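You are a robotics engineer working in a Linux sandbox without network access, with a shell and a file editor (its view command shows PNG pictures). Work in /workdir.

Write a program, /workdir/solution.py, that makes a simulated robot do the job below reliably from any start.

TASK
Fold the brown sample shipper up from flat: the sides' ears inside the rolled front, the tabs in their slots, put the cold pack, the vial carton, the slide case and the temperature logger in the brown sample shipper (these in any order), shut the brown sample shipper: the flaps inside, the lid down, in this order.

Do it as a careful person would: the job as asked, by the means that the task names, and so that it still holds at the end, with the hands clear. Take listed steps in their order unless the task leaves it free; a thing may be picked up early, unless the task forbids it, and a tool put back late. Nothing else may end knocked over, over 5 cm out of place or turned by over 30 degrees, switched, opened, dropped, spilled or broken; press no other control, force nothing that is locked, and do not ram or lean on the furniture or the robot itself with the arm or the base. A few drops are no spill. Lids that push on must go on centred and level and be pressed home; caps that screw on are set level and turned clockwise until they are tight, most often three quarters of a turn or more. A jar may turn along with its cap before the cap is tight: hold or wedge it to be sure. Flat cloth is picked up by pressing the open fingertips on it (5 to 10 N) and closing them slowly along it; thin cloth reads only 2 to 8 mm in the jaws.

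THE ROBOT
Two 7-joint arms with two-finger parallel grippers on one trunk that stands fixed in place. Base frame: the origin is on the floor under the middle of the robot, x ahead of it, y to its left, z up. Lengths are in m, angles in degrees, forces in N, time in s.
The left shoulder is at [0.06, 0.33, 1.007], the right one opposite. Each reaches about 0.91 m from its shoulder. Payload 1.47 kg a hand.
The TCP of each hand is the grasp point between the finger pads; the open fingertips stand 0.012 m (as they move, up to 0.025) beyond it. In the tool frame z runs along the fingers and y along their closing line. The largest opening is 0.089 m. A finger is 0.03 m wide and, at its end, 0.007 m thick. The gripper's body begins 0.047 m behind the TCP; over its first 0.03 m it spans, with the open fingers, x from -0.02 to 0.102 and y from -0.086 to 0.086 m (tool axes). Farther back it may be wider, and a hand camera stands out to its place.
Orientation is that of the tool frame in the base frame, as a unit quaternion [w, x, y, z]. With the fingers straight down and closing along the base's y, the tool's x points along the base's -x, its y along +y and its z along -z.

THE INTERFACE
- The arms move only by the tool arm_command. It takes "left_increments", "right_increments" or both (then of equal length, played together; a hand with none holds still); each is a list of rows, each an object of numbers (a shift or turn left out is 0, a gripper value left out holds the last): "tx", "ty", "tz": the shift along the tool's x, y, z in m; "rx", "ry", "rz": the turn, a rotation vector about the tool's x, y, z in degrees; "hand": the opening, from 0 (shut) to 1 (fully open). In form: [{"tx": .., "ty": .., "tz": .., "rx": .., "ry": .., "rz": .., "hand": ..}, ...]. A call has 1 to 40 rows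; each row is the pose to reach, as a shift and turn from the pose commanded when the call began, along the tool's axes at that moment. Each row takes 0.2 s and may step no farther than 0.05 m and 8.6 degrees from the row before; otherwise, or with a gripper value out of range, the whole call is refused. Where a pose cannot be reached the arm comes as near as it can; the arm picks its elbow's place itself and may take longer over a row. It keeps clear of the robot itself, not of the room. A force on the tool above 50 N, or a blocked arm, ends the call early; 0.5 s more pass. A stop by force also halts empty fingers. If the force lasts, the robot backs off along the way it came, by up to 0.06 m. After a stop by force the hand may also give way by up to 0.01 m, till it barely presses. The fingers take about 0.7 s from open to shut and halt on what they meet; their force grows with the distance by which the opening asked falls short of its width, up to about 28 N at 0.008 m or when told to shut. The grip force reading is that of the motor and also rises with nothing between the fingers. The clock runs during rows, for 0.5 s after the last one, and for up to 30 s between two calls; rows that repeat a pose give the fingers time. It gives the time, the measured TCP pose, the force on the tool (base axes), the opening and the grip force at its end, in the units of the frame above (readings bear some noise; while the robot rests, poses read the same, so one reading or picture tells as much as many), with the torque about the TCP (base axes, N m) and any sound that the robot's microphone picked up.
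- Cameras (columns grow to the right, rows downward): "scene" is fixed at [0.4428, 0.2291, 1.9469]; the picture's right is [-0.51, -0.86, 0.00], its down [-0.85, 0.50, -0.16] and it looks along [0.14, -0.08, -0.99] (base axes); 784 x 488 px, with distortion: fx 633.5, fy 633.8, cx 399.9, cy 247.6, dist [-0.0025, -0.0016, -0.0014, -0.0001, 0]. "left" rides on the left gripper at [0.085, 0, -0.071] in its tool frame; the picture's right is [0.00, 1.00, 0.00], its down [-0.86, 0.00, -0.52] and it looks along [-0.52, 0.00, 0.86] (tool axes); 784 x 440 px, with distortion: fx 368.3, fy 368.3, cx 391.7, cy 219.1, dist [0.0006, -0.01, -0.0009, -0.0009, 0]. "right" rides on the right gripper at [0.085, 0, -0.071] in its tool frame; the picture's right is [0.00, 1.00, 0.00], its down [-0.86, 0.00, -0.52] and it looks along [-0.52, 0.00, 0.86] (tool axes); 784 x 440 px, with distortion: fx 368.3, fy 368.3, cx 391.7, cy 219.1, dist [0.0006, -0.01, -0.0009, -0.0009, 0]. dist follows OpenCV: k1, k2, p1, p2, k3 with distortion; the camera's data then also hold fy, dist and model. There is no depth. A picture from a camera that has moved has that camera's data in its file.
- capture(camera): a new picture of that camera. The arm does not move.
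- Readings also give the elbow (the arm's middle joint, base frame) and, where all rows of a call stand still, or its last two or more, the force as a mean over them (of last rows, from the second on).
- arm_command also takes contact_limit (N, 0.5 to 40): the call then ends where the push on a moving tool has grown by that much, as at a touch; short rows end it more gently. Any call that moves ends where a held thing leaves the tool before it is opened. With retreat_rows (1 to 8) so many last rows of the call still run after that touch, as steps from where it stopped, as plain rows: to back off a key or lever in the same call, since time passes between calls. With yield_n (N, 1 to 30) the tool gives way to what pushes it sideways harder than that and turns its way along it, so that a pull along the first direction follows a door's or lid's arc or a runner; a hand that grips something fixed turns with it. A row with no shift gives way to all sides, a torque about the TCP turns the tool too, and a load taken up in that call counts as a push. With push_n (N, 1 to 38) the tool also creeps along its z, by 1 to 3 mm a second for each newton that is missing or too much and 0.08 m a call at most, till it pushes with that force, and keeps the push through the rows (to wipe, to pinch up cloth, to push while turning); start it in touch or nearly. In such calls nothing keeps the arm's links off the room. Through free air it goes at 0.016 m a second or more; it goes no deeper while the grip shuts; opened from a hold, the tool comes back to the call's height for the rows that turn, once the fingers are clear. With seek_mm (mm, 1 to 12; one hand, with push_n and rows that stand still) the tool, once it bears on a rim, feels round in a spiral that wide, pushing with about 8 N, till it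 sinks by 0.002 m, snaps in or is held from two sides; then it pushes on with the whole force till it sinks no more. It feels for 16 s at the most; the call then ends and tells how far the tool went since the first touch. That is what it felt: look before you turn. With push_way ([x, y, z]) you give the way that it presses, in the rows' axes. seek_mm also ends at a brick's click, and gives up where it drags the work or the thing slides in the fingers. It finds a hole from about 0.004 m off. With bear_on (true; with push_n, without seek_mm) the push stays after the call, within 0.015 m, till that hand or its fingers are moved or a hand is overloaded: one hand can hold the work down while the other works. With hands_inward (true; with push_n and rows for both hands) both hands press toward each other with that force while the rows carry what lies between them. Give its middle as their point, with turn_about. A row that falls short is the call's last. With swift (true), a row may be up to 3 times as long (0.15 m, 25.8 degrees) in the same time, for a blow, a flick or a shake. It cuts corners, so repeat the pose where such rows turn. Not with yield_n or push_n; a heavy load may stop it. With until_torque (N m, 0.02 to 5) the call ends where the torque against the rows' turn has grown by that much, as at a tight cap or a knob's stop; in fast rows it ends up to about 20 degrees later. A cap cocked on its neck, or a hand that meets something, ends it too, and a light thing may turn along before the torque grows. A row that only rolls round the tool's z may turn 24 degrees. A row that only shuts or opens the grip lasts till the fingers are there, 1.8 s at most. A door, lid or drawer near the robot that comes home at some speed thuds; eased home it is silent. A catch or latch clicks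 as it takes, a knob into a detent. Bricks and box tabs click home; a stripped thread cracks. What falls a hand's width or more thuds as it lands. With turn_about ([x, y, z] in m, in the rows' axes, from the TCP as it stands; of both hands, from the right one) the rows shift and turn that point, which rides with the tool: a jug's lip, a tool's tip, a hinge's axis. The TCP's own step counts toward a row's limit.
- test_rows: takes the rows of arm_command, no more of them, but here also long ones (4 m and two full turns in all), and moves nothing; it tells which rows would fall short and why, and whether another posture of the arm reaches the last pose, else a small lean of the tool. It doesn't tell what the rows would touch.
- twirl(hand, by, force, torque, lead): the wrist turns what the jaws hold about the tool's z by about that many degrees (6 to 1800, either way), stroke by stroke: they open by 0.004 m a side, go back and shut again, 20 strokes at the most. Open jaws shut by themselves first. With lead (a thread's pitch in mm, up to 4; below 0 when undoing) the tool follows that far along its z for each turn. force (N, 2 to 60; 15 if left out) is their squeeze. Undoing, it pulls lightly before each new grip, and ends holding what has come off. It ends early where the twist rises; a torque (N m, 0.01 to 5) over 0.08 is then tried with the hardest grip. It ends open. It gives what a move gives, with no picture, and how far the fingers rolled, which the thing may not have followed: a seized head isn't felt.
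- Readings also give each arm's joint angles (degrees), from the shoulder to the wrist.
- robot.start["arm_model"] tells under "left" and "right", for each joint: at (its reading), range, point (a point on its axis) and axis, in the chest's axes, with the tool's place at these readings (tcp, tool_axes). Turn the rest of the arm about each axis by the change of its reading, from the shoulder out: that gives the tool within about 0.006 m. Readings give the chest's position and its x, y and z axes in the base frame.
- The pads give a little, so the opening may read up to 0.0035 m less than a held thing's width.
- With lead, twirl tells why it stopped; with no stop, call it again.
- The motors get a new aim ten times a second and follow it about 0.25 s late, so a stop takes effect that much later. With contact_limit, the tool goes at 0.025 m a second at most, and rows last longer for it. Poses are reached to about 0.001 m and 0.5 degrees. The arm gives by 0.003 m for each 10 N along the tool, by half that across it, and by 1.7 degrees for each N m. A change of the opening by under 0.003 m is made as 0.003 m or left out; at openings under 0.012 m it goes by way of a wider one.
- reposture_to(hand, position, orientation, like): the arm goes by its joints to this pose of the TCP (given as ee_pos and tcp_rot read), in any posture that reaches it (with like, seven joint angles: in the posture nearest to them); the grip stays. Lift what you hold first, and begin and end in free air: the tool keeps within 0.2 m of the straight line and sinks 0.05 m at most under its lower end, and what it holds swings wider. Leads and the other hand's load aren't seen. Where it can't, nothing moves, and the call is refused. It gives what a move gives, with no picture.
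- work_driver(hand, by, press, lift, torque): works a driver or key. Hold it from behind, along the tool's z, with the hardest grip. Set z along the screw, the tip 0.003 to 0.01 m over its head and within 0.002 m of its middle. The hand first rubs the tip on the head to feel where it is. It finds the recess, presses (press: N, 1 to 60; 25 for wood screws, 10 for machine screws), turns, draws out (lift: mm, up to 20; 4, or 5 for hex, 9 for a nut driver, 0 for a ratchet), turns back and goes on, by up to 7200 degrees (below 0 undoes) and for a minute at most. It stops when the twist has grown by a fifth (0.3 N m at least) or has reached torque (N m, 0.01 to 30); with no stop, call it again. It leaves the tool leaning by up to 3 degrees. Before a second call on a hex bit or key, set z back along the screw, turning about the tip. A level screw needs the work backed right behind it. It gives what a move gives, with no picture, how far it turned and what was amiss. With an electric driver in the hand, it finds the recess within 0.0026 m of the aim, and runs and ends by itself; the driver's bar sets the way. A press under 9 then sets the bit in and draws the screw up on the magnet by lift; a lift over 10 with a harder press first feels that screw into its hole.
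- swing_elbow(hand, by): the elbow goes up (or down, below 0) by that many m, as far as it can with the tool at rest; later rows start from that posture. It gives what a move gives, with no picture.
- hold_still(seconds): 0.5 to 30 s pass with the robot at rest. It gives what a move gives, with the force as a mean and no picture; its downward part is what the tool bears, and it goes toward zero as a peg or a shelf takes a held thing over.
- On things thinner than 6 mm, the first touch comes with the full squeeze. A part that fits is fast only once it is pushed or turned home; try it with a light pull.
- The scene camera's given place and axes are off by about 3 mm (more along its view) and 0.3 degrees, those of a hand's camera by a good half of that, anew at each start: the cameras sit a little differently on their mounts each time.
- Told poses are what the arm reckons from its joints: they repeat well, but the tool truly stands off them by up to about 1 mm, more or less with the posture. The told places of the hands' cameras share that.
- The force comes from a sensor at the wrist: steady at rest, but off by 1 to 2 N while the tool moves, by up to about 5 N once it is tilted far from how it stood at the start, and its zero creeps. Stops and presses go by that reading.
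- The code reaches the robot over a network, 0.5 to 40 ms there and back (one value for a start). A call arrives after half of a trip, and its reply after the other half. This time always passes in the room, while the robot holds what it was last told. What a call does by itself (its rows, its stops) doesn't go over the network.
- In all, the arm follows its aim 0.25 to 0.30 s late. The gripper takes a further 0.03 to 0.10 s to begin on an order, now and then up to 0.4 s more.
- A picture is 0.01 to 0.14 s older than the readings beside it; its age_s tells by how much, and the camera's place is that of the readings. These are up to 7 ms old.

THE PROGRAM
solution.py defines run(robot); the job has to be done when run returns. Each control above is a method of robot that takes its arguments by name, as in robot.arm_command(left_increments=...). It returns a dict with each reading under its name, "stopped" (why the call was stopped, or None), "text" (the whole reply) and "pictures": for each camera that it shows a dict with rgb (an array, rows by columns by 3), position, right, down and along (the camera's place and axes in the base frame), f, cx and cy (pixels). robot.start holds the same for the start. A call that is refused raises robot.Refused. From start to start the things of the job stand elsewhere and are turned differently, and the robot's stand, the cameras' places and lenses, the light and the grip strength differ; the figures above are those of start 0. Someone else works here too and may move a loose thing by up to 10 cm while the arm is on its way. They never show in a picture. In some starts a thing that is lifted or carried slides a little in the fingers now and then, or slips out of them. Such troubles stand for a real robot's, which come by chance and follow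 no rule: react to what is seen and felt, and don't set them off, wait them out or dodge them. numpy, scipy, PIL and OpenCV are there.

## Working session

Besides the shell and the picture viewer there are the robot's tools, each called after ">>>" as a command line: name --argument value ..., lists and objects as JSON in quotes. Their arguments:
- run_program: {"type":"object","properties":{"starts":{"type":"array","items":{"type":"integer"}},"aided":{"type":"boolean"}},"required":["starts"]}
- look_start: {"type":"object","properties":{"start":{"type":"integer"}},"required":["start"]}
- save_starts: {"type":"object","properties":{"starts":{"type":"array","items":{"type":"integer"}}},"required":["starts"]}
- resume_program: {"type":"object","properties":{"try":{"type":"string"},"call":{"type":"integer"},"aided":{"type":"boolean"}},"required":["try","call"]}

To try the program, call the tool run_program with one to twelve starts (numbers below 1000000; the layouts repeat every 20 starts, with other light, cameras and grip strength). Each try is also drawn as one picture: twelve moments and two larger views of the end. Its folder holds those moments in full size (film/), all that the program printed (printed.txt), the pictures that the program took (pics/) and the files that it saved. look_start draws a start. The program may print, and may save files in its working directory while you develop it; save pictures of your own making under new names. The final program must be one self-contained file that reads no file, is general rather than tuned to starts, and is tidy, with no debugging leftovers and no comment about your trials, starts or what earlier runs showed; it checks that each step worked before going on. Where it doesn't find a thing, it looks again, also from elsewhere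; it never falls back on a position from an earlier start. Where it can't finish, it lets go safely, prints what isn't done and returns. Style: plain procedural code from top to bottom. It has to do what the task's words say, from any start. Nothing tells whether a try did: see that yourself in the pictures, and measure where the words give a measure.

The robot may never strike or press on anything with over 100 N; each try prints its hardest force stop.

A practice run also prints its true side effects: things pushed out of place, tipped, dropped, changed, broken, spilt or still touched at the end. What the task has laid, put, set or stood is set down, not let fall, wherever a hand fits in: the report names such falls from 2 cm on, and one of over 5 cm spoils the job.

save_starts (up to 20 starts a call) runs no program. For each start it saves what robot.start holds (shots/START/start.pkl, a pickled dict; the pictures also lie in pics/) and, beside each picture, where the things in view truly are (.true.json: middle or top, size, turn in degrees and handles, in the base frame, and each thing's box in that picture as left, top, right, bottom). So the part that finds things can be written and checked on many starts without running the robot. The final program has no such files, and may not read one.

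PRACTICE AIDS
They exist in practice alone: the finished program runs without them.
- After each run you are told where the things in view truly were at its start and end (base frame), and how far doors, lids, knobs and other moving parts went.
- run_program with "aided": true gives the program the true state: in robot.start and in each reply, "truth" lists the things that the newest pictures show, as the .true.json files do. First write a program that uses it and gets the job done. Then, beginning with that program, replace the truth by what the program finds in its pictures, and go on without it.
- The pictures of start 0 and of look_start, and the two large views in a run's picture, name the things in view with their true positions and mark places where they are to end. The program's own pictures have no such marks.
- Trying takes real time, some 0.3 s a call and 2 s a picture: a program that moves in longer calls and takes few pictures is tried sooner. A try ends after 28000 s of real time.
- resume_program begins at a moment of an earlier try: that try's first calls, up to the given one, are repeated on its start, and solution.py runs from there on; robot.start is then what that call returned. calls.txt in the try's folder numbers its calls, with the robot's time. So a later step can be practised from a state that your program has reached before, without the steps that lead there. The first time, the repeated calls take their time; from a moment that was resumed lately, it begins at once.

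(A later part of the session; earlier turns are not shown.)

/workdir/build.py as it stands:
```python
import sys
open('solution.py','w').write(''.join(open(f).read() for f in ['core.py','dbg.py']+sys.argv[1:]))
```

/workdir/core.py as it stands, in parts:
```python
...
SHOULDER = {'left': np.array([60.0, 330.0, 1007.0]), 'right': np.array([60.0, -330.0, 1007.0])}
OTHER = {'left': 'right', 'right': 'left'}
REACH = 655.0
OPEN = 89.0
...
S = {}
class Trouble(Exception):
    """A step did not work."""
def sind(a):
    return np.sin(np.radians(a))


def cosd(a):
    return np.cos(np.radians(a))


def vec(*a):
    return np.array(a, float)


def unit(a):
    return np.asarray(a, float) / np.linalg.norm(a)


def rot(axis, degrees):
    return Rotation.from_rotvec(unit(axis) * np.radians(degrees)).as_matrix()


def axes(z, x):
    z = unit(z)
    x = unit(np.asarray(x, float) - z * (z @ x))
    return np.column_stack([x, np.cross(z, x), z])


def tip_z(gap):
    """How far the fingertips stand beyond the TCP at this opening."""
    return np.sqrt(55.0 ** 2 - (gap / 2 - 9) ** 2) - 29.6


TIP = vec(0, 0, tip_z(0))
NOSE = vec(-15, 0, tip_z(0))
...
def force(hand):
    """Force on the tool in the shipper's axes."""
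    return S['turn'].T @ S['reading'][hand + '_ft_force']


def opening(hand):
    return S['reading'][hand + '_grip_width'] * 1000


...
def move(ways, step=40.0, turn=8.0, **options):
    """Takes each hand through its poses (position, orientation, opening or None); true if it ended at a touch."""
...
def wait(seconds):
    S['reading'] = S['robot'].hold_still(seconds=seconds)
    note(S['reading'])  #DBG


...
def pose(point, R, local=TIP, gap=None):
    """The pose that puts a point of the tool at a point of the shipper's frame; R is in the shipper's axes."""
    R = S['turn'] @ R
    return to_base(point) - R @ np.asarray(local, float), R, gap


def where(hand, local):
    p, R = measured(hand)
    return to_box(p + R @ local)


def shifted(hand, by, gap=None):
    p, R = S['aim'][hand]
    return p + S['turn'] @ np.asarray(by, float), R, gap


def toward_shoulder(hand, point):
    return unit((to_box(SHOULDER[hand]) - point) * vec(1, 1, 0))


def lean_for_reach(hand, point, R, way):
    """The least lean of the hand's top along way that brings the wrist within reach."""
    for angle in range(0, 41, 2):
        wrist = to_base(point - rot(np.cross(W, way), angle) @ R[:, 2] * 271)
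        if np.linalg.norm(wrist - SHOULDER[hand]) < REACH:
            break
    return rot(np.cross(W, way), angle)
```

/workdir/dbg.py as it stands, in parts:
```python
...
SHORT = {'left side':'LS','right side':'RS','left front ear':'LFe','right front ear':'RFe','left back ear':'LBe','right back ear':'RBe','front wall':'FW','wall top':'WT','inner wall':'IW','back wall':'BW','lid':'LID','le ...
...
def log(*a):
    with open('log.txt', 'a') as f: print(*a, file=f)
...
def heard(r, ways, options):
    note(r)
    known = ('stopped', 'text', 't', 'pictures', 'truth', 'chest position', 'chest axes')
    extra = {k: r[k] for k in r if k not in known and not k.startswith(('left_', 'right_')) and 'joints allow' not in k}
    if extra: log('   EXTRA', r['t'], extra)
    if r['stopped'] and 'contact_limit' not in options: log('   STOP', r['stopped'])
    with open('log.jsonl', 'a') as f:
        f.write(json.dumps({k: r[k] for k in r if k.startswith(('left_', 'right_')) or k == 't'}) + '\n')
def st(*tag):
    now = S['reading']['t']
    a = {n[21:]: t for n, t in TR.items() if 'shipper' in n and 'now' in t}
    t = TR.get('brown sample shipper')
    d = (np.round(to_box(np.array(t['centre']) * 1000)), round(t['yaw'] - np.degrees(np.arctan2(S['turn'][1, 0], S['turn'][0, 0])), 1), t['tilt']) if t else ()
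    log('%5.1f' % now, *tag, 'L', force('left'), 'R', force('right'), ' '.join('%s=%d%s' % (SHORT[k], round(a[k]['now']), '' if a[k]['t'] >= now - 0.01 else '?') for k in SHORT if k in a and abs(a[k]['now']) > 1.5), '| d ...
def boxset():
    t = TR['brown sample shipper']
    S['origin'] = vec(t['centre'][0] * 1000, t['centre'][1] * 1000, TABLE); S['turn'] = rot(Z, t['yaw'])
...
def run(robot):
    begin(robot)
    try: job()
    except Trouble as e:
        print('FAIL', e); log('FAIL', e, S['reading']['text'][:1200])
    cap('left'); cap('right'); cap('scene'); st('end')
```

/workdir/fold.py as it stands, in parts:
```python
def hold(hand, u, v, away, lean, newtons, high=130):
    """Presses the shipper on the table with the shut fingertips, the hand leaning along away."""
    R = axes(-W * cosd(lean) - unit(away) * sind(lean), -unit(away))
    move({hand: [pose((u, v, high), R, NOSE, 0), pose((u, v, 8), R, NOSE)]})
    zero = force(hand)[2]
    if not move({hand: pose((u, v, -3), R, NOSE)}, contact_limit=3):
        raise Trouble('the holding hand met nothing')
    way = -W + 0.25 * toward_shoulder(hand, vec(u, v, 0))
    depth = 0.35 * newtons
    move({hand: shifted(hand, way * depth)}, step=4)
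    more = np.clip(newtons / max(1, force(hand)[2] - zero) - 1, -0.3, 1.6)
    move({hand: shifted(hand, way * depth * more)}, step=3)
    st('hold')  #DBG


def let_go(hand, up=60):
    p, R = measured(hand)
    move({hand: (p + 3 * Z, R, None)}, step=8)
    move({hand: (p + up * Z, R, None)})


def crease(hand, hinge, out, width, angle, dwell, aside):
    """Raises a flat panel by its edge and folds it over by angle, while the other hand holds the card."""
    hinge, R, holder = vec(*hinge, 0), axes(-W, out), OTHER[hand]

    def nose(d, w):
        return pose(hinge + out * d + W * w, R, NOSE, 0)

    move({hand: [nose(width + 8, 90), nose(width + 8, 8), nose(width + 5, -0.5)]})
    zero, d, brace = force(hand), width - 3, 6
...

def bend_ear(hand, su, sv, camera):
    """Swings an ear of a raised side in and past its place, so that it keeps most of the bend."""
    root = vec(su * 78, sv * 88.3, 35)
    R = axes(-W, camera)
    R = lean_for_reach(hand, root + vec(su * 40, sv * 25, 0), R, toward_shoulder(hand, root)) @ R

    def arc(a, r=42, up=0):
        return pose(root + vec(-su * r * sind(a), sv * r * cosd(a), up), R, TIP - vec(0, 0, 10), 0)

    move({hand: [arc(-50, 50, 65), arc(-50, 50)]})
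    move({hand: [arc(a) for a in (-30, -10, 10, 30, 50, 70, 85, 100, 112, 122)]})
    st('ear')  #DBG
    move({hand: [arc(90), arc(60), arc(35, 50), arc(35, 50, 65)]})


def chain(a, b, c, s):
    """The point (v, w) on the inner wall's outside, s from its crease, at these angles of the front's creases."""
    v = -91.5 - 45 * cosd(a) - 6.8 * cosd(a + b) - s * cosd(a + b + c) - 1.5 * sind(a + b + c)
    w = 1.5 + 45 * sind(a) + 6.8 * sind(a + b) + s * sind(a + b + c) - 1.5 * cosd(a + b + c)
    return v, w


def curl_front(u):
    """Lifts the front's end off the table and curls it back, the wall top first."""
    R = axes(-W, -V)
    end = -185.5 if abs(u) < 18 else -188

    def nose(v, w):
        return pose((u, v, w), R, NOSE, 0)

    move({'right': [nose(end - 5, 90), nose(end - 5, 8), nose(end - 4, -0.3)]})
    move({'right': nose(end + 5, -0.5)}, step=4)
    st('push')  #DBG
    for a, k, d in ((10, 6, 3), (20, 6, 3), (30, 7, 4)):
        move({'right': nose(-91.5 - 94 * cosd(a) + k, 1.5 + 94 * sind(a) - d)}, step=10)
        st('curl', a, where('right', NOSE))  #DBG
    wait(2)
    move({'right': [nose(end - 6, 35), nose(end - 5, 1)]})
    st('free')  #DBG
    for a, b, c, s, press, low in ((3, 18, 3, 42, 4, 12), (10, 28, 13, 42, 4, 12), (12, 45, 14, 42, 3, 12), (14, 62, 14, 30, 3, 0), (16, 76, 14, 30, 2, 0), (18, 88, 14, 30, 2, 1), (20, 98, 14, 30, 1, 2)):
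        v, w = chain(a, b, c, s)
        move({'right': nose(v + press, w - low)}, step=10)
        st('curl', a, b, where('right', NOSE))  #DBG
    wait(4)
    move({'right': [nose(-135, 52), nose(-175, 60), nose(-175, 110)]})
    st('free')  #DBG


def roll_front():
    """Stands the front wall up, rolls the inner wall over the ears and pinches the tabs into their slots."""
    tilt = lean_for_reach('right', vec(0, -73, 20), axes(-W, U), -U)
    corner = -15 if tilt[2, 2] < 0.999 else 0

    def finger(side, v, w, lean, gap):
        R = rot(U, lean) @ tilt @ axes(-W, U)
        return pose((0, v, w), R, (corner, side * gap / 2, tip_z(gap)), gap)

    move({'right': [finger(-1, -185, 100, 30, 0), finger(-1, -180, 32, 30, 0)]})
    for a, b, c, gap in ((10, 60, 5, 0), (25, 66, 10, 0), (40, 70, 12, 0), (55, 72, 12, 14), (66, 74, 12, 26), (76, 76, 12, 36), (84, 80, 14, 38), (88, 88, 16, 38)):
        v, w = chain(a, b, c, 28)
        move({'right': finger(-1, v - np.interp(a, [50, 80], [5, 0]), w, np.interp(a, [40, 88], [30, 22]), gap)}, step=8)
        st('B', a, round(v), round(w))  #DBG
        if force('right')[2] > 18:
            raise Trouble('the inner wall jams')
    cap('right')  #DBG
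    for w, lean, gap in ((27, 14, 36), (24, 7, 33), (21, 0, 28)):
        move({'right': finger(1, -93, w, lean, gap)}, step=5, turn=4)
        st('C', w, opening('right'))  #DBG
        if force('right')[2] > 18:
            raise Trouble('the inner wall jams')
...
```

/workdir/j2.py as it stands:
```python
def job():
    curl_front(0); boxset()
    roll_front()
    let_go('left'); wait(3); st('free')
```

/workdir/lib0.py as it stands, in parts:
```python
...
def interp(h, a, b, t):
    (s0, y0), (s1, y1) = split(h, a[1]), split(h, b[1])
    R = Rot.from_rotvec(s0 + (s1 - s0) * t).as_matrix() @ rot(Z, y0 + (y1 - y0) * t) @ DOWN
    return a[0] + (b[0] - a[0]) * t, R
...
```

```bash
cd /workdir && python3 - <<'E'
s=open('fold.py').read()
a=s.index('def crease'); b=s.index('def bend_ear')
s=s[:a]+'''def edge_pose(hinge, out, d, w):
    """The shut hand upright, its narrow face d out from a crease and its tip w above the table."""
    return pose(hinge + out * d + W * w, axes(-W, out), NOSE, 0)


def lift_edge(hand, hinge, out, width, newtons=17):
    """Presses on a flat panel's edge and carries it up until the crease keeps a bend; gives the crease's place."""
    holder = OTHER[hand]

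    def place():
        p = where(hand, NOSE) - hinge
        return p @ out, p[2]

    braced = 0.0
    for attempt in range(4):
        move({hand: [edge_pose(hinge, out, width + 7, 30), edge_pose(hinge, out, width + 7, 4)]})
        zero = force(hand)
        move({hand: edge_pose(hinge, out, width + 7, -2.5)}, contact_limit=2, step=3)
        floor = place()[1]
        d, w, push = width - 1, floor, 0
        for _ in range(10):
            brace = max(0, min(13, 4 + 0.6 * push) - braced)
            braced += brace
            move({hand: edge_pose(hinge, out, d, w), holder: shifted(holder, out * brace)}, step=2.5)
            felt, (edge, high) = force(hand) - zero, place()
            push = felt @ out
            st('push', round(d, 1), round(w, 1), round(edge, 1), round(high, 1), round(floor, 1))  #DBG
            if push > newtons - 1.5 and felt[2] < 4:
                break
            d -= np.clip((newtons + 1 - push) * 0.5, 0, 5)
            w += np.clip(floor - high + 0.4 * (felt[2] - 1), -2, 3)
        else:
            raise Trouble('a panel\\'s edge gives no hold')
        hinge, d, w = hinge + out * (edge - width), d - edge + width, w - high + floor
        for a in (6, 13, 22, 31):
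            move({hand: edge_pose(hinge, out, d - width * (1 - cosd(a)), w + width * sind(a))}, step=4)
            push = (force(hand) - zero) @ out
            st('lift', a, round(place()[1], 1))  #DBG
            if push < 4:
                break
            d -= np.clip((newtons - push) * 0.5, 0, 3) if a < 20 else 0
        else:
            wait(1.5)
            move({hand: edge_pose(hinge, out, width + 9, 20), holder: shifted(holder, out * -0.4 * braced)})
            return hinge, floor
        move({hand: edge_pose(hinge, out, width + 9, 30)})
        newtons += 1.5
    raise Trouble('a panel slips off the finger')


def crease(hand, hinge, out, width, angle, dwell, aside):
    """Raises a flat panel by its edge and folds it over by angle, while the other hand holds the card."""
    hinge = vec(*hinge, 0)
    move({hand: edge_pose(hinge, out, width + 7, 90)})
    hinge, floor = lift_edge(hand, hinge, out, width)
    hinge = hinge + aside

    def nose(d, w):
        return edge_pose(hinge, out, d, w)

    def arc(a):
        s, c, press = sind(a), cosd(a), np.interp(a, [20, 60], [6, 3])
        if a <= 90:
            return nose(width * c + 1.5 * s - press, 1.5 + width * s - 1.5 * c - np.interp(a, [50, 85], [7, 10]))
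        r = width - 9
        return nose(r * c + (1.5 - press) * s, 1.5 + r * s - (1.5 - press) * c)

    move({hand: [nose(width + 9, 17), nose(width + 8, floor + 0.5)]})
    st('free')  #DBG
    move({hand: arc(9)}, step=4)
    st('in')  #DBG
    move({hand: [arc(a) for a in (18, 27, 36, 45)]})
    st('45')  #DBG
    move({hand: [arc(a) for a in np.linspace(45, angle, 11)[1:]]})
    st('max', (where(hand, NOSE) - hinge) @ out, where(hand, NOSE)[2])  #DBG
    wait(dwell)
    move({hand: [arc(120), arc(95), nose(width * 0.5, width + 2), nose(width * 0.5, 90)]})
    st('rest')  #DBG


'''+s[b:]
a=s.index('def curl_front'); b=s.index('def roll_front')
s=s[:a]+'''def curl_front(u):
    """Lifts the front's end off the table and curls it back, the wall top first."""
    width = 49 if abs(u) < 9 else 51.5
    move({'right': edge_pose(vec(u, -136.5, 0), -V, width + 7, 90)})
    hinge, floor = lift_edge('right', vec(u, -136.5, 0), -V, width, 15)

    def nose(v, w):
        return edge_pose(hinge, -V, -136.5 - v, w)

    move({'right': nose(-142 - width, floor + 0.5)})
    st('free')  #DBG
    for a, b, c, s, press, low in ((3, 14, 3, 42, 5, 12), (8, 28, 13, 42, 5, 10), (12, 45, 14, 42, 4, 10), (14, 62, 14, 31, 3, 0), (16, 76, 14, 30, 2, 0), (18, 88, 14, 30, 2, 1), (20, 98, 14, 30, 1, 2)):
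        v, w = chain(a, b, c, s)
        move({'right': nose(v + press, w - low)}, step=10)
        st('curl', a, b, where('right', NOSE))  #DBG
    wait(4)
    move({'right': [nose(-135, 52), nose(-175, 60), nose(-175, 110)]})
    st('free')  #DBG


'''+s[b:]
open('fold.py','w').write(s)
s=open('dbg.py').read()
s=s.replace("if k.startswith(('left_', 'right_')) or k == 't'})","if k.startswith(('left_', 'right_')) or k == 't'} | {'aim_' + h: [S['aim'][h][0].tolist(), S['aim'][h][1].tolist()] for h in OTHER})")
s=s.replace("if extra: log(","if extra and not all(k.startswith('stopped in row') for k in extra): log(")
s=s.replace("""    log('%5.1f' % now, *tag, 'L', force('left'), 'R', force('right'), ' '.join('%s=%d%s' % (SHORT[k], round(a[k]['now']), '' if a[k]['t'] >= now - 0.01 else '?') for k in SHORT if k in a and abs(a[k]['now']) > 1.5), '| d', *d)""",
"""    old = S.setdefault('shown', {})
    new = {k: round(a[k]['now']) for k in SHORT if k in a and (abs(a[k]['now'] - old.get(k, 0)) > 1.5 or tag == ('end',))}
    old.update(new)
    short = lambda v: '(' + ' '.join('%.0f' % x for x in v) + ')'
    log('%5.1f' % now, *tag, 'L' + short(force('left')), 'R' + short(force('right')), ' '.join('%s=%d%s' % (SHORT[k], new[k], '' if a[k]['t'] >= now - 0.01 else '?') for k in new), *(('|', short(d[0][:2]), d[1], d[2] or '') if d and (np.abs(d[0][:2]).max() > 1.5 or abs(d[1]) > 1.2 or d[2]) else ()))""")
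open('dbg.py','w').write(s)
E
python3 build.py fold.py j2.py
```

```text
(no output)
```

>>> resume_program --try "runs/022_start19" --call 56 --aided true

```text
start 19: the program ran to its end; ended at 125 s after 16 calls; force stops 0; side effects: shipper is still touched; shipper inner is still touched; picture: runs/025_start19/film.png
truly, at the start (base frame, m): brown sample shipper middle [0.465, 0.198, 0.851], turned 0.0 degrees; cold pack middle [0.414, -0.04, 0.858], turned -74.0 degrees; brown sample shipper inside top [0.465, 0.2, 0.853], turned 0.0 degrees; vial carton middle [0.506, -0.083, 0.861], turned -88.0 degrees; slide case middle [0.571, -0.143, 0.858], turned -96.0 degrees; temperature logger middle [0.645, -0.132, 0.858], turned -81.0 degrees; brown sample shipper left side middle [0.366, 0.198, 0.851], turned to -0.0 degrees (shut 90.0, open 0.0); brown sample shipper inner wall middle [0.465, 0.033, 0.851], turned to 0.0 degrees (shut 90.0, open 0.0); brown sample shipper left front ear middle [0.366, 0.081, 0.851], turned to -0.0 degrees (shut 90.0, open 0.0); brown sample shipper wall top middle [0.465, 0.058, 0.851], turned to 0.0 degrees (shut 90.0, open 0.0); brown sample shipper left back ear middle [0.366, 0.312, 0.851], turned to 0.0 degrees (shut 90.0, open 0.0); brown sample shipper front wall middle [0.465, 0.084, 0.851], turned to -0.0 degrees (shut 90.0, open 0.0); brown sample shipper back wall middle [0.465, 0.313, 0.851], turned to -0.0 degrees (shut 90.0, open 0.0); brown sample shipper right side middle [0.564, 0.198, 0.851], turned to 0.0 degrees (shut 90.0, open 0.0); brown sample shipper right front ear middle [0.564, 0.082, 0.851], turned to -0.0 degrees (shut 90.0, open 0.0); brown sample shipper left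 lid wing middle [0.375, 0.424, 0.851], turned to 0.0 degrees (shut 90.0, open 0.0)
truly, at the end (base frame, m): brown sample shipper middle [0.474, 0.247, 0.851], turned -1.0 degrees; cold pack middle [0.414, -0.04, 0.858], turned -74.0 degrees; brown sample shipper inside top [0.474, 0.248, 0.853], turned -1.0 degrees; vial carton middle [0.506, -0.083, 0.861], turned -88.0 degrees; slide case middle [0.571, -0.143, 0.858], turned -96.0 degrees; temperature logger middle [0.645, -0.132, 0.858], turned -81.0 degrees; brown sample shipper inner wall middle [0.472, 0.081, 0.852], turned to -0.0 degrees (shut 90.0, open 0.0); brown sample shipper wall top middle [0.472, 0.106, 0.852], turned to 0.0 degrees (shut 90.0, open 0.0); brown sample shipper left side middle [0.392, 0.247, 0.874], turned to 77.4 degrees (shut 90.0, open 0.0); brown sample shipper right side middle [0.555, 0.246, 0.874], turned to 76.9 degrees (shut 90.0, open 0.0); brown sample shipper front wall middle [0.473, 0.132, 0.852], turned to 0.0 degrees (shut 90.0, open 0.0); brown sample shipper left front ear middle [0.418, 0.15, 0.879], turned to 71.2 degrees (shut 90.0, open 0.0); brown sample shipper right front ear middle [0.528, 0.149, 0.88], turned to 71.3 degrees (shut 90.0, open 0.0); brown sample shipper right back ear middle [0.533, 0.343, 0.879], turned to 70.2 degrees (shut 90.0, open 0.0); brown sample shipper back wall middle [0.475, 0.361, 0.851], turned to 0.0 degrees (shut 90.0, open 0.0); used pipette tip middle [0.667, 0.093, 0.853], turned -160.0 degrees
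truly, parts that move: brown sample shipper left side turns from 90 (shut) to 0 (open) degrees: -0 at the start, -0 to 79.6 on the way, 77.4 at the end; brown sample shipper inner wall turns from 90 (shut) to 0 (open) degrees: 0 at the start, 0 to 0 on the way, -0 at the end; brown sample shipper left front ear turns from 90 (shut) to 0 (open) degrees: -0 at the start, -0 to 141.4 on the way, 71.2 at the end; brown sample shipper wall top turns from 90 (shut) to 0 (open) degrees: 0 at the start, 0 to 0 on the way, 0 at the end; brown sample shipper left back ear turns from 90 (shut) to 0 (open) degrees: 0 at the start, 0 to 0 on the way, 0 at the end; brown sample shipper front wall turns from 90 (shut) to 0 (open) degrees: -0 at the start, -0 to 0.1 on the way, 0 at the end; brown sample shipper back wall turns from 90 (shut) to 0 (open) degrees: -0 at the start, -0 to 0.1 on the way, 0 at the end; brown sample shipper right side turns from 90 (shut) to 0 (open) degrees: 0 at the start, 0 to 76.9 on the way, 76.9 at the end
FAIL a panel's edge gives no hold
```

```bash
cd /workdir && cut -c1-200 runs/025_start19/log.txt | head -52
```

```text
114.2 push 48 -0.1 50.5 -0.0 -0.1 L(-0 2 4) R(0 -4 1) LS=77 RS=77 LFe=71 RFe=72 RBe=70
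115.3 push 43.0 -0.3 45.7 0.1 -0.1 L(-0 2 4) R(0 -5 3)  | (1 4) 0.0 
116.5 push 38.0 0.0 40.3 -0.1 -0.1 L(-1 2 5) R(0 -4 1)  | (1 9) 0.0 
117.7 push 33.0 -0.2 35.2 -0.0 -0.1 L(-1 2 4) R(0 -4 1)  | (1 14) 0.0 
118.9 push 28.0 -0.4 30.0 -0.0 -0.1 L(-0 2 5) R(-0 -4 1)  | (1 20) 0.0 
120.1 push 23.0 -0.4 24.7 0.1 -0.1 L(-0 2 5) R(0 -4 1)  | (2 25) 0.0 
121.3 push 18.0 -0.8 20.1 0.1 -0.1 L(-1 2 5) R(-0 -5 3)  | (2 29) 0.0 
122.4 push 13.0 -0.4 14.2 0.4 -0.1 L(-1 1 5) R(0 -4 1)  | (2 35) -1.0 
123.6 push 8.0 -0.9 9.9 -0.1 -0.1 L(-1 2 5) R(1 -5 2)  | (2 40) 0.0 
124.8 push 3.0 -0.7 4.0 -0.0 -0.1 L(-1 2 4) R(0 -5 2)  | (3 46) -1.0 
FAIL a panel's edge gives no hold t: 124.8
left_ee_pos: [0.4682, 0.2292, 0.8812]
left_tcp_rot: [-0.183, -0.681, 0.685, -0.182]
left_ft_force: [-0.9, 1.7, 4.3]
left_wrist_torque: [0.1, -0.12, 0.03]
left_grip_width: 0.0
left_gripper_force: 19.3
left_joint angles: [77.4, -6.5, -75.4, 137.5, 32.5, 48.1, -111.1]
left_elbow: [0.105, 0.3608, 1.3001]
right_ee_pos: [0.4719, 0.0456, 0.8747]
right_tcp_rot: [0.0, -0.706, 0.708, -0.002]
right_ft_force: [0.5, -4.7, 2.4]
right_wrist_torque: [-0.04, 0.03, 0.0]
right_grip_width: 0.0
right_gripper_force: 20.4
right_joint angles: [74.4, 26.6, -36.8, 103.3, 18.4, 56.2, 120.3]
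right_elbow: [0.136, -0.176, 1.25]
left joints allow a turn about the tool's z of: [130.0, -290.0]
right joints allow a turn about the tool's z of: [80.0, -310.0]
chest position: [-0.0002, 0.0, 1.0069]
chest axes: [[1.0, 0.0, 0.0001], [0.0, 1.0, 0.0001], [-0.0001, -0.0001, 1.0]]
124.8 end L(-1 2 4) R(0 -5 2) LS=77? RS=77? LFe=71? RFe=71? RBe=70? FW=0? WT=0? IW=0? BW=0? LID=0? | (3 46) -1.0 
```

```bash
cd /workdir && python3 - <<'E'
import json
for l in list(open('/workdir/runs/025_start19/log.jsonl'))[:5]:
    r=json.loads(l); print(r['t'], r['left_ee_pos'], r['left_ft_force'], r['right_ft_force'])
s=open('fold.py').read()
s=s.replace("move({hand: edge_pose(hinge, out, width + 7, -2.5)}, contact_limit=2, step=3)","move({hand: edge_pose(hinge, out, width + 7, -2.5)}, step=3)")
s=s.replace("""            if push > newtons - 1.5 and felt[2] < 4:
                break
""","""            if push > newtons - 1.5 and felt[2] < 4:
                break
            if edge < width - 10:
                raise Trouble('the card slides')
""")
open('fold.py','w').write(s)
s=open('dbg.py').read()
s=s.replace("log('FAIL', e, S['reading']['text'][:1200])","log('FAIL', e, [(k, S['reading'][k]) for k in S['reading'] if 'joint a' in k or 'reach' in k or 'ee_pos' in k])")
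open('dbg.py','w').write(s)
E
python3 build.py fold.py j2.py
```

```text
110.2 [0.4679, 0.2352, 0.8812] [-4.6, -1.4, 19.8] [0.3, -0.1, 0.1]
111.4 [0.4679, 0.2353, 0.8812] [-4.6, -1.2, 20.4] [0.4, -0.1, 0.2]
112.8 [0.4682, 0.2357, 0.8817] [-1.2, 1.0, 2.7] [0.4, 0.4, 0.3]
114.2 [0.4686, 0.2322, 0.8815] [-0.5, 1.8, 4.2] [0.5, -3.8, 0.8]
115.3 [0.468, 0.2296, 0.8812] [-0.5, 1.6, 4.1] [0.0, -4.6, 2.6]
```

>>> resume_program --try "runs/022_start19" --call 56 --aided true

```text
start 19: the program ran to its end; ended at 168 s after 51 calls; force stops 0; side effects: none; picture: runs/026_start19/film.png
truly, at the start (base frame, m): brown sample shipper middle [0.465, 0.198, 0.851], turned 0.0 degrees; cold pack middle [0.414, -0.04, 0.858], turned -74.0 degrees; brown sample shipper inside top [0.465, 0.2, 0.853], turned 0.0 degrees; vial carton middle [0.506, -0.083, 0.861], turned -88.0 degrees; slide case middle [0.571, -0.143, 0.858], turned -96.0 degrees; temperature logger middle [0.645, -0.132, 0.858], turned -81.0 degrees; brown sample shipper left side middle [0.366, 0.198, 0.851], turned to -0.0 degrees (shut 90.0, open 0.0); brown sample shipper inner wall middle [0.465, 0.033, 0.851], turned to 0.0 degrees (shut 90.0, open 0.0); brown sample shipper left front ear middle [0.366, 0.081, 0.851], turned to -0.0 degrees (shut 90.0, open 0.0); brown sample shipper wall top middle [0.465, 0.058, 0.851], turned to 0.0 degrees (shut 90.0, open 0.0); brown sample shipper left back ear middle [0.366, 0.312, 0.851], turned to 0.0 degrees (shut 90.0, open 0.0); brown sample shipper front wall middle [0.465, 0.084, 0.851], turned to -0.0 degrees (shut 90.0, open 0.0); brown sample shipper back wall middle [0.465, 0.313, 0.851], turned to -0.0 degrees (shut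 90.0, open 0.0); brown sample shipper right side middle [0.564, 0.198, 0.851], turned to 0.0 degrees (shut 90.0, open 0.0); brown sample shipper right front ear middle [0.564, 0.082, 0.851], turned to -0.0 degrees (shut 90.0, open 0.0); brown sample shipper left lid wing middle [0.375, 0.424, 0.851], turned to 0.0 degrees (shut 90.0, open 0.0)
truly, at the end (base frame, m): brown sample shipper middle [0.471, 0.203, 0.851], turned 0.0 degrees; cold pack middle [0.414, -0.04, 0.858], turned -74.0 degrees; brown sample shipper inside top [0.471, 0.204, 0.853], turned 0.0 degrees; vial carton middle [0.506, -0.083, 0.861], turned -88.0 degrees; slide case middle [0.571, -0.143, 0.858], turned -96.0 degrees; temperature logger middle [0.645, -0.132, 0.858], turned -81.0 degrees; brown sample shipper left side middle [0.389, 0.202, 0.874], turned to 77.3 degrees (shut 90.0, open 0.0); brown sample shipper left back ear middle [0.412, 0.298, 0.879], turned to 72.4 degrees (shut 90.0, open 0.0); brown sample shipper right back ear middle [0.528, 0.3, 0.879], turned to 70.4 degrees (shut 90.0, open 0.0); brown sample shipper right side middle [0.552, 0.203, 0.874], turned to 76.9 degrees (shut 90.0, open 0.0); brown sample shipper back wall middle [0.47, 0.317, 0.852], turned to 0.0 degrees (shut 90.0, open 0.0); brown sample shipper right front ear middle [0.527, 0.106, 0.88], turned to 71.6 degrees (shut 90.0, open 0.0); brown sample shipper inner wall middle [0.472, 0.052, 0.877], turned to 10.5 degrees (shut 90.0, open 0.0); brown sample shipper left front ear middle [0.416, 0.105, 0.879], turned to 71.4 degrees (shut 90.0, open 0.0); brown sample shipper front wall middle [0.472, 0.088, 0.852], turned to 0.1 degrees (shut 90.0, open 0.0); brown sample shipper wall top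 middle [0.472, 0.064, 0.854], turned to 53.1 degrees (shut 90.0, open 0.0)
truly, parts that move: brown sample shipper left side turns from 90 (shut) to 0 (open) degrees: -0 at the start, -0 to 79.6 on the way, 77.3 at the end; brown sample shipper inner wall turns from 90 (shut) to 0 (open) degrees: 0 at the start, 0 to 26.3 on the way, 10.5 at the end; brown sample shipper left front ear turns from 90 (shut) to 0 (open) degrees: -0 at the start, -0 to 141.4 on the way, 71.4 at the end; brown sample shipper wall top turns from 90 (shut) to 0 (open) degrees: 0 at the start, 0 to 95.3 on the way, 53.1 at the end; brown sample shipper left back ear turns from 90 (shut) to 0 (open) degrees: 0 at the start, 0 to 72.5 on the way, 72.4 at the end; brown sample shipper front wall turns from 90 (shut) to 0 (open) degrees: -0 at the start, -0.1 to 9.3 on the way, 0.1 at the end; brown sample shipper back wall turns from 90 (shut) to 0 (open) degrees: -0 at the start, -0 to 0.1 on the way, 0 at the end; brown sample shipper right side turns from 90 (shut) to 0 (open) degrees: 0 at the start, 0 to 76.9 on the way, 76.9 at the end
```

```bash
cd /workdir && cut -c1-200 runs/026_start19/log.txt | head -52
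```

```text
114.0 push 48 -0.1 50.0 -0.1 -0.1 L(-7 5 22) R(1 -2 1) LS=77 RS=77 LFe=72 RFe=72 RBe=70
115.1 push 43.0 -0.1 49.9 -0.1 -0.1 L(-6 8 21) R(-2 -11 4) 
116.1 push 40.2 1.0 49.9 -0.1 -0.1 L(-3 9 19) R(-3 -15 5) 
117.1 push 39.6 2.6 49.6 0.0 -0.1 L(-2 9 18) R(-1 -14 1) 
118.1 lift 6 3.7 L(-2 9 18) R(-1 -15 0) 
119.1 lift 13 10.5 L(-1 9 18) R(-1 -15 1) FW=2 WT=5 IW=4
120.0 lift 22 19.7 L(-1 9 18) R(-0 -15 3) FW=0 WT=13 IW=13
121.0 lift 31 29.0 L(-0 9 18) R(-2 -13 6) WT=18 IW=20
125.4 free L(2 0 16) R(0 0 -0) WT=5 IW=7
126.4 curl 3 14 [  -0.1 -184.3    6.2] L(2 1 16) R(-1 -7 1) 
127.6 curl 8 28 [   1.4 -171.5   33. ] L(1 3 17) R(-1 -8 3) FW=5 WT=20 IW=22 | (1 2) 0.0 
128.8 curl 12 45 [   1.5 -154.4   46.8] L(1 3 17) R(0 -4 2) FW=8 WT=37 IW=26 | (1 2) 0.0 
129.7 curl 14 62 [   1.  -138.7   50.7] L(1 3 17) R(2 -3 1) WT=55 | (1 2) 0.0 
130.5 curl 16 76 [   0.9 -128.7   50.6] L(1 3 17) R(1 -2 1) WT=69 | (1 2) 0.0 
131.3 curl 18 88 [   0.6 -119.    48.7] L(0 3 17) R(2 -3 1) WT=83 | (1 2) 0.0 
132.1 curl 20 98 [   0.4 -112.5   45.1] L(1 3 18) R(0 -2 0) WT=94 IW=23 | (1 2) 0.0 
138.3 free L(0 3 18) R(0 0 -0) FW=1 WT=53 IW=11 | (1 2) 0.0 
143.3 B 10 -147 42 L(1 2 17) R(-0 -0 0) FW=3 WT=64
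144.4 B 25 -128 55 L(1 3 17) R(0 -1 0) FW=5 WT=75 IW=14
145.6 B 40 -110 61 L(1 3 17) R(1 0 0) FW=0 WT=53 IW=10
146.6 B 55 -93 63 L(2 2 16) R(0 0 0) 
147.6 B 66 -81 61 L(2 2 16) R(0 -0 0) 
148.6 B 76 -70 58 L(2 2 17) R(0 -0 0) 
149.5 B 84 -62 51 L(2 2 16) R(0 -0 0) 
150.5 B 88 -59 43 L(2 2 16) R(0 -0 -0) 
151.5 C 27 36.0 L(2 1 16) R(1 -0 -0) LBe=72
152.5 C 24 32.800000000000004 L(2 2 16) R(0 -0 -0) 
153.6 C 21 28.0 L(2 2 16) R(0 0 -0) 
154.9 g 22 22.1 0.1 L(2 2 16) R(1 -0 -1) 
156.1 g 17 16.8 0.0 L(2 2 16) R(-0 0 -0) 
157.2 g 13 12.8 0.1 L(1 2 16) R(1 -0 0) 
158.4 g 9 9.9 0.1 L(2 2 16) R(0 0 0) 
159.6 g 0 0.0 21.0 L(2 2 16) R(1 0 0) 
161.2 open L(2 2 16) R(0 0 0) 
162.4 up L(2 2 15) R(0 -0 -1) 
167.7 free L(-1 0 1) R(0 0 -0) 
167.7 end L(-1 0 1) R(0 0 -0) LS=77? RS=77? LFe=71? RFe=72? LBe=72? RBe=70? FW=0? WT=53? IW=10? BW=0? LID=0?
```

```bash
cd /workdir && python3 - <<'E'
s=open('fold.py').read()
a=s.index("    for a, b, c, s, press, low in ((3, 14"); b=s.index('def roll_front')
s=s[:a]+'''    for a, b, c, s, press, low in ((3, 10, 7, 42, 4, 10), (12, 18, 18, 42, 4, 10), (24, 24, 20, 42, 3, 10), (36, 30, 20, 32, 2, 0), (48, 34, 20, 32, 2, 0), (60, 36, 20, 32, 2, 0), (68, 36, 20, 32, 2, 0)):
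        v, w = chain(a, b, c, s)
        move({'right': nose(v + press, w - low)}, step=10)
        st('curl', a, b, where('right', NOSE))  #DBG
    wait(3)
    move({'right': [nose(-135, 72), nose(-175, 70), nose(-175, 110)]})
    st('free')  #DBG


def square_sides():
    """Draws both sides upright with the left fingers on the back ears, and holds the shipper down by them."""
    R = axes(-W, V)

    def tips(w, gap):
        return pose((0, 99, w), R, (0, 0, tip_z(gap)), gap)

    move({'left': [tips(110, 89), tips(54, 89)]})
    zero = force('left')[2]
    for w, gap in ((48, 89), (45, 83), (42.5, 77), (40, 71), (38, 66)):
        move({'left': [tips(w, gap)] * 2})
        st('sq', w, opening('left'))  #DBG
    move({'left': shifted('left', -W * np.clip((12 - force('left')[2] + zero) * 0.5, -2, 4))})
    st('sq')  #DBG


'''+s[b:]
a=s.index("    move({'right': [finger(-1, -185, 100"); b=s.index("        v, w = chain(a, b, c, 28)")
s=s[:a]+'''    move({'right': [finger(-1, -195, 100, 30, 0), finger(-1, -185, 45, 30, 0)]})
    for a, b, c, gap in ((40, 25, 12, 0), (55, 32, 18, 0), (70, 38, 20, 0), (84, 42, 20, 14), (89, 54, 20, 26), (90, 68, 20, 36), (90, 80, 20, 38), (90, 90, 22, 38)):
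'''+s[b:]
s=s.replace("finger(-1, v - np.interp(a, [50, 80], [5, 0]), w, np.interp(a, [40, 88], [30, 22]), gap)","finger(-1, v - np.interp(b, [42, 68], [5, 0]), w, np.interp(b, [40, 88], [30, 22]), gap)")
s=s.replace("st('B', a, round(v), round(w))","st('B', a, b, round(v), round(w))")
open('fold.py','w').write(s)
E
cat > j2.py <<'E'
def job():
    curl_front(0); boxset()
    let_go('left', 110); boxset()
    square_sides(); boxset()
    roll_front()
    let_go('left'); wait(3); st('free')
E
python3 build.py fold.py j2.py
```

```text
(no output)
```

>>> resume_program --try "runs/022_start19" --call 56 --aided true

```text
start 19: the program ran to its end; ended at 185 s after 60 calls; force stops 0; side effects: none; picture: runs/027_start19/film.png
truly, at the start (base frame, m): brown sample shipper middle [0.465, 0.198, 0.851], turned 0.0 degrees; cold pack middle [0.414, -0.04, 0.858], turned -74.0 degrees; brown sample shipper inside top [0.465, 0.2, 0.853], turned 0.0 degrees; vial carton middle [0.506, -0.083, 0.861], turned -88.0 degrees; slide case middle [0.571, -0.143, 0.858], turned -96.0 degrees; temperature logger middle [0.645, -0.132, 0.858], turned -81.0 degrees; brown sample shipper left side middle [0.366, 0.198, 0.851], turned to -0.0 degrees (shut 90.0, open 0.0); brown sample shipper inner wall middle [0.465, 0.033, 0.851], turned to 0.0 degrees (shut 90.0, open 0.0); brown sample shipper left front ear middle [0.366, 0.081, 0.851], turned to -0.0 degrees (shut 90.0, open 0.0); brown sample shipper wall top middle [0.465, 0.058, 0.851], turned to 0.0 degrees (shut 90.0, open 0.0); brown sample shipper left back ear middle [0.366, 0.312, 0.851], turned to 0.0 degrees (shut 90.0, open 0.0); brown sample shipper front wall middle [0.465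, 0.084, 0.851], turned to -0.0 degrees (shut 90.0, open 0.0); brown sample shipper back wall middle [0.465, 0.313, 0.851], turned to -0.0 degrees (shut 90.0, open 0.0); brown sample shipper right side middle [0.564, 0.198, 0.851], turned to 0.0 degrees (shut 90.0, open 0.0); brown sample shipper right front ear middle [0.564, 0.082, 0.851], turned to -0.0 degrees (shut 90.0, open 0.0); brown sample shipper left lid wing middle [0.375, 0.424, 0.851], turned to 0.0 degrees (shut 90.0, open 0.0)
truly, at the end (base frame, m): brown sample shipper middle [0.47, 0.203, 0.851], turned 0.0 degrees; cold pack middle [0.414, -0.04, 0.858], turned -74.0 degrees; brown sample shipper inside top [0.47, 0.204, 0.853], turned 0.0 degrees; vial carton middle [0.506, -0.083, 0.861], turned -88.0 degrees; slide case middle [0.571, -0.143, 0.858], turned -96.0 degrees; temperature logger middle [0.645, -0.132, 0.858], turned -81.0 degrees; brown sample shipper left back ear middle [0.413, 0.299, 0.877], turned to 69.2 degrees (shut 90.0, open 0.0); brown sample shipper right back ear middle [0.526, 0.301, 0.877], turned to 67.4 degrees (shut 90.0, open 0.0); brown sample shipper back wall middle [0.469, 0.317, 0.852], turned to 0.0 degrees (shut 90.0, open 0.0); brown sample shipper right front ear middle [0.524, 0.105, 0.878], turned to 70.9 degrees (shut 90.0, open 0.0); brown sample shipper inner wall middle [0.471, 0.046, 0.88], turned to 11.1 degrees (shut 90.0, open 0.0); brown sample shipper left front ear middle [0.417, 0.104, 0.878], turned to 68.9 degrees (shut 90.0, open 0.0); brown sample shipper wall top middle [0.471, 0.064, 0.862], turned to 24.3 degrees (shut 90.0, open 0.0); brown sample shipper front wall middle [0.471, 0.089, 0.856], turned to 10.9 degrees (shut 90.0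, open 0.0); brown sample shipper left side middle [0.39, 0.202, 0.874], turned to 81.8 degrees (shut 90.0, open 0.0); brown sample shipper right side middle [0.55, 0.203, 0.874], turned to 81.5 degrees (shut 90.0, open 0.0)
truly, parts that move: brown sample shipper left side turns from 90 (shut) to 0 (open) degrees: -0 at the start, -0 to 90.6 on the way, 81.8 at the end; brown sample shipper inner wall turns from 90 (shut) to 0 (open) degrees: 0 at the start, 0 to 26.2 on the way, 11.1 at the end; brown sample shipper left front ear turns from 90 (shut) to 0 (open) degrees: -0 at the start, -0 to 141.4 on the way, 68.9 at the end; brown sample shipper wall top turns from 90 (shut) to 0 (open) degrees: 0 at the start, 0 to 47.2 on the way, 24.3 at the end; brown sample shipper left back ear turns from 90 (shut) to 0 (open) degrees: 0 at the start, 0 to 70.9 on the way, 69.2 at the end; brown sample shipper front wall turns from 90 (shut) to 0 (open) degrees: -0 at the start, -0.1 to 56.1 on the way, 10.9 at the end; brown sample shipper back wall turns from 90 (shut) to 0 (open) degrees: -0 at the start, -0 to 0.8 on the way, 0 at the end; brown sample shipper right side turns from 90 (shut) to 0 (open) degrees: 0 at the start, 0 to 90.7 on the way, 81.5 at the end
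```

```bash
cd /workdir && cut -c1-200 runs/027_start19/log.txt | tail -n +9 | head -52
```

```text
125.5 free L(2 0 16) R(0 0 -0) WT=4 IW=7
126.5 curl 3 10 [   0.  -184.3    8.1] L(2 1 16) R(-1 -6 1) 
127.7 curl 12 18 [   0.7 -172.5   34.6] L(1 1 16) R(-0 -6 2) FW=6 WT=17 IW=22 | (1 2) 0.0 
128.9 curl 24 24 [   0.6 -155.6   53.2] L(1 2 16) R(-2 -4 1) FW=14 WT=28 IW=26 | (1 2) 0.0 
130.1 curl 36 30 [   0.6 -135.8   66.1] L(1 2 16) R(-0 -3 1) FW=24 WT=39 | (1 2) 0.0 
131.1 curl 48 34 [   0.5 -118.3   74.2] L(1 2 16) R(-0 -2 1) FW=37 WT=43 | (1 2) 0.0 
132.0 curl 60 36 [   0.4 -100.7   77.5] L(1 1 16) R(-1 -2 2) LS=75 RS=75 LFe=74 RFe=74 FW=49 WT=46 | (1 2) 0.0 
133.0 curl 68 36 [  0.1 -90.5  77.9] L(1 2 16) R(0 -2 2) LFe=78 RFe=77 FW=56 | (1 2) 0.0 
138.9 free L(1 2 16) R(1 0 -0) LFe=72 RFe=72 FW=29 WT=24 IW=11 | (1 2) 0.0 
147.5 sq 48 89.6 L(-0 0 5) R(0 -0 0) LS=83 RS=80 FW=26
148.7 sq 45 80.8 L(-1 0 6) R(0 -0 0) LS=87 RS=87 LFe=70 FW=15
149.8 sq 42.5 77.60000000000001 L(-1 -0 6) R(0 -0 0) 
151.0 sq 40 70.1 L(-0 0 7) R(0 -0 0) LS=89 RS=89 FW=10
152.2 sq 38 66.4 L(-1 -0 6) R(0 -0 0) RS=91 FW=5 | (0 0) 0.0 1
153.5 sq L(1 1 5) R(0 -0 0) RS=89 FW=9 | (0 0) 0.0 1
159.6 B 40 25 -137 64 L(-0 0 6) R(0 0 0) LS=91 RS=91 FW=5
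161.0 B 55 32 -112 73 L(0 0 6) R(0 0 0) 
162.2 B 70 38 -89 73 L(-0 0 6) R(0 -0 0) 
163.1 B 84 42 -70 69 L(-0 0 6) R(0 0 0) 
164.1 B 89 54 -61 60 L(-0 0 6) R(0 -0 -0) 
165.1 B 90 68 -57 52 L(0 0 6) R(-0 0 0) 
166.4 B 90 80 -57 44 L(-0 0 6) R(0 -1 0) 
167.3 B 90 90 -58 37 L(0 0 6) R(0 -0 -0) 
168.4 C 27 36.0 L(0 0 6) R(0 -0 -0) LBe=71
169.3 C 24 32.800000000000004 L(-0 0 6) R(0 -0 -0) 
170.4 C 21 28.0 L(-0 0 6) R(0 -0 -0) 
171.7 g 22 22.1 0.0 L(-0 1 6) R(1 0 -0) 
172.8 g 17 16.8 0.1 L(0 1 6) R(0 0 0) 
174.0 g 13 12.8 0.1 L(-0 1 6) R(0 -0 -0) 
175.2 g 9 9.9 0.1 L(-0 1 6) R(1 0 0) 
176.4 g 0 0.0 20.5 L(0 1 6) R(1 0 0) 
178.0 open L(-0 1 6) R(1 0 0) 
179.3 up L(0 0 6) R(0 -0 -0) 
184.8 free L(-1 -0 0) R(0 0 0) LS=82 RS=82 LBe=69 RBe=67 FW=11
184.8 end L(-1 -0 0) R(0 0 0) LS=82? RS=82? LFe=69? RFe=71? LBe=69? RBe=67? FW=11? WT=24? IW=11? BW=0? LID=0?
```

```bash
cd /workdir && python3 - <<'E'
s=open('core.py').read()
a=s.index('def lean_for_reach')
s=s[:a]+'''def stretch(hand, p, R):
    """How far the wrist is from the shoulder in this pose."""
    d = p - 247 * R[:, 2] - SHOULDER[hand]
    along = d @ R[:, 2]
    return np.hypot(along, np.sqrt(d @ d - along ** 2) - 76)


def lean_for_reach(hand, point, R, way):
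    """The least lean of the hand's top along way that brings the wrist within reach."""
    for angle in range(0, 41, 2):
        if stretch(hand, *pose(point, rot(np.cross(W, way), angle) @ R)[:2]) < REACH:
            break
    return rot(np.cross(W, way), angle)


def in_reach(hand, goal):
    """A pose in free air, drawn toward the shoulder as far as the arm needs."""
    p, R, gap = goal
    while stretch(hand, p, R) > REACH:
        p = p + 5 * unit((SHOULDER[hand] - p) * vec(1, 1, 0))
    return p, R, gap
'''
s=s.replace("REACH = 655.0","REACH = 610.0")
open('core.py','w').write(s)
s=open('fold.py').read()
a=s.index('def bend_ear'); b=s.index('def chain')
s=s[:a]+'''def bend_ear(hand, su, sv, camera):
    """Swings an ear of a raised side in and far past its place, so that it rests square."""
    up, inward, along = vec(su * sind(10), 0, cosd(10)), vec(-su * cosd(10), 0, sind(10)), sv * V
    root = vec(su * 76.5, sv * 88.3, 1.5) + 22 * up
    R = axes(-W, camera)
    R = lean_for_reach(hand, root + vec(su * 30, sv * 25, 40), R, toward_shoulder(hand, root)) @ R
    outline = np.array([(x, y * side, z) for x in (-15, 15) for side in (-1, 1) for y, z in ((5, 0), (12, -7), (13, -18))]) @ R.T

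    def arc(a, r=33, high=0):
        normal = inward * cosd(a) - along * sind(a)
        return pose(root + r * (along * cosd(a) + inward * sind(a)) - normal * (1.5 + max(outline @ normal)) + W * high, R, TIP, 0)

    move({hand: [in_reach(hand, arc(-20, 38, 70)), arc(-20, 38, 35), arc(-20, 38)]})
    move({hand: [arc(a) for a in (0, 20, 40, 60, 80, 100, 115, 130, 145, 157, 168)]})
    st('ear')  #DBG
    wait(3)
    move({hand: [arc(140), arc(110), arc(75), arc(65, 38), arc(65, 38, 65)]})
    st('ear rest')  #DBG


'''+s[b:]
s=s.replace("move({hand: (p + up * Z, R, None)})","move({hand: in_reach(hand, (p + up * Z, R, None))})")
s=s.replace("move({hand: [pose((u, v, high), R, NOSE, 0), pose((u, v, 8), R, NOSE)]})","move({hand: [in_reach(hand, pose((u, v, high), R, NOSE, 0)), pose((u, v, 8), R, NOSE)]})")
s=s.replace("pose((0, 99, w), R","pose((0, 87, w), R")
s=s.replace("move({hand: edge_pose(hinge, out, width + 7, 90)})","move({hand: in_reach(hand, edge_pose(hinge, out, width + 7, 70))})")
s=s.replace("move({'right': edge_pose(vec(u, -136.5, 0), -V, width + 7, 90)})","move({'right': in_reach('right', edge_pose(vec(u, -136.5, 0), -V, width + 7, 70))})")
open('fold.py','w').write(s)
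E
cat > j1.py <<'E'
def air(hand, *goals):
    move({hand: [in_reach(hand, pose(point, axes(-W, camera), gap=0)) for point, camera in goals]})
def job():
    air('left', ((-130, 60, 200), -U))
    hold('right', 25, -15, -V, 40, 24); boxset()
    crease('left', (-76.5, -10), -U, 44.5, 141, 4, 30 * V); boxset()
    bend_ear('left', -1, 1, -U)
    air('left', ((-50, 170, 130), -U), ((60, 130, 150), U))
    let_go('right', 20); boxset()
    hold('right', -25, -15, -V, 40, 24, high=20); boxset()
    crease('left', (76.5, -10), U, 44.5, 141, 4, 30 * V); boxset()
    bend_ear('left', 1, 1, U)
    air('left', ((0, 150, 170), -V))
    let_go('right', 100)
    air('right', ((40, -200, 160), U)); boxset()
    hold('left', 0, 35, V, 30, 22); boxset()
    bend_ear('right', 1, -1, U)
    air('right', ((0, -170, 130), -V))
    bend_ear('right', -1, -1, -V); boxset()
    curl_front(0); boxset()
    let_go('left', 110); boxset()
    square_sides(); boxset()
    roll_front()
    let_go('left'); wait(3); st('free')
E
python3 build.py fold.py j1.py
```

```text
(no output)
```

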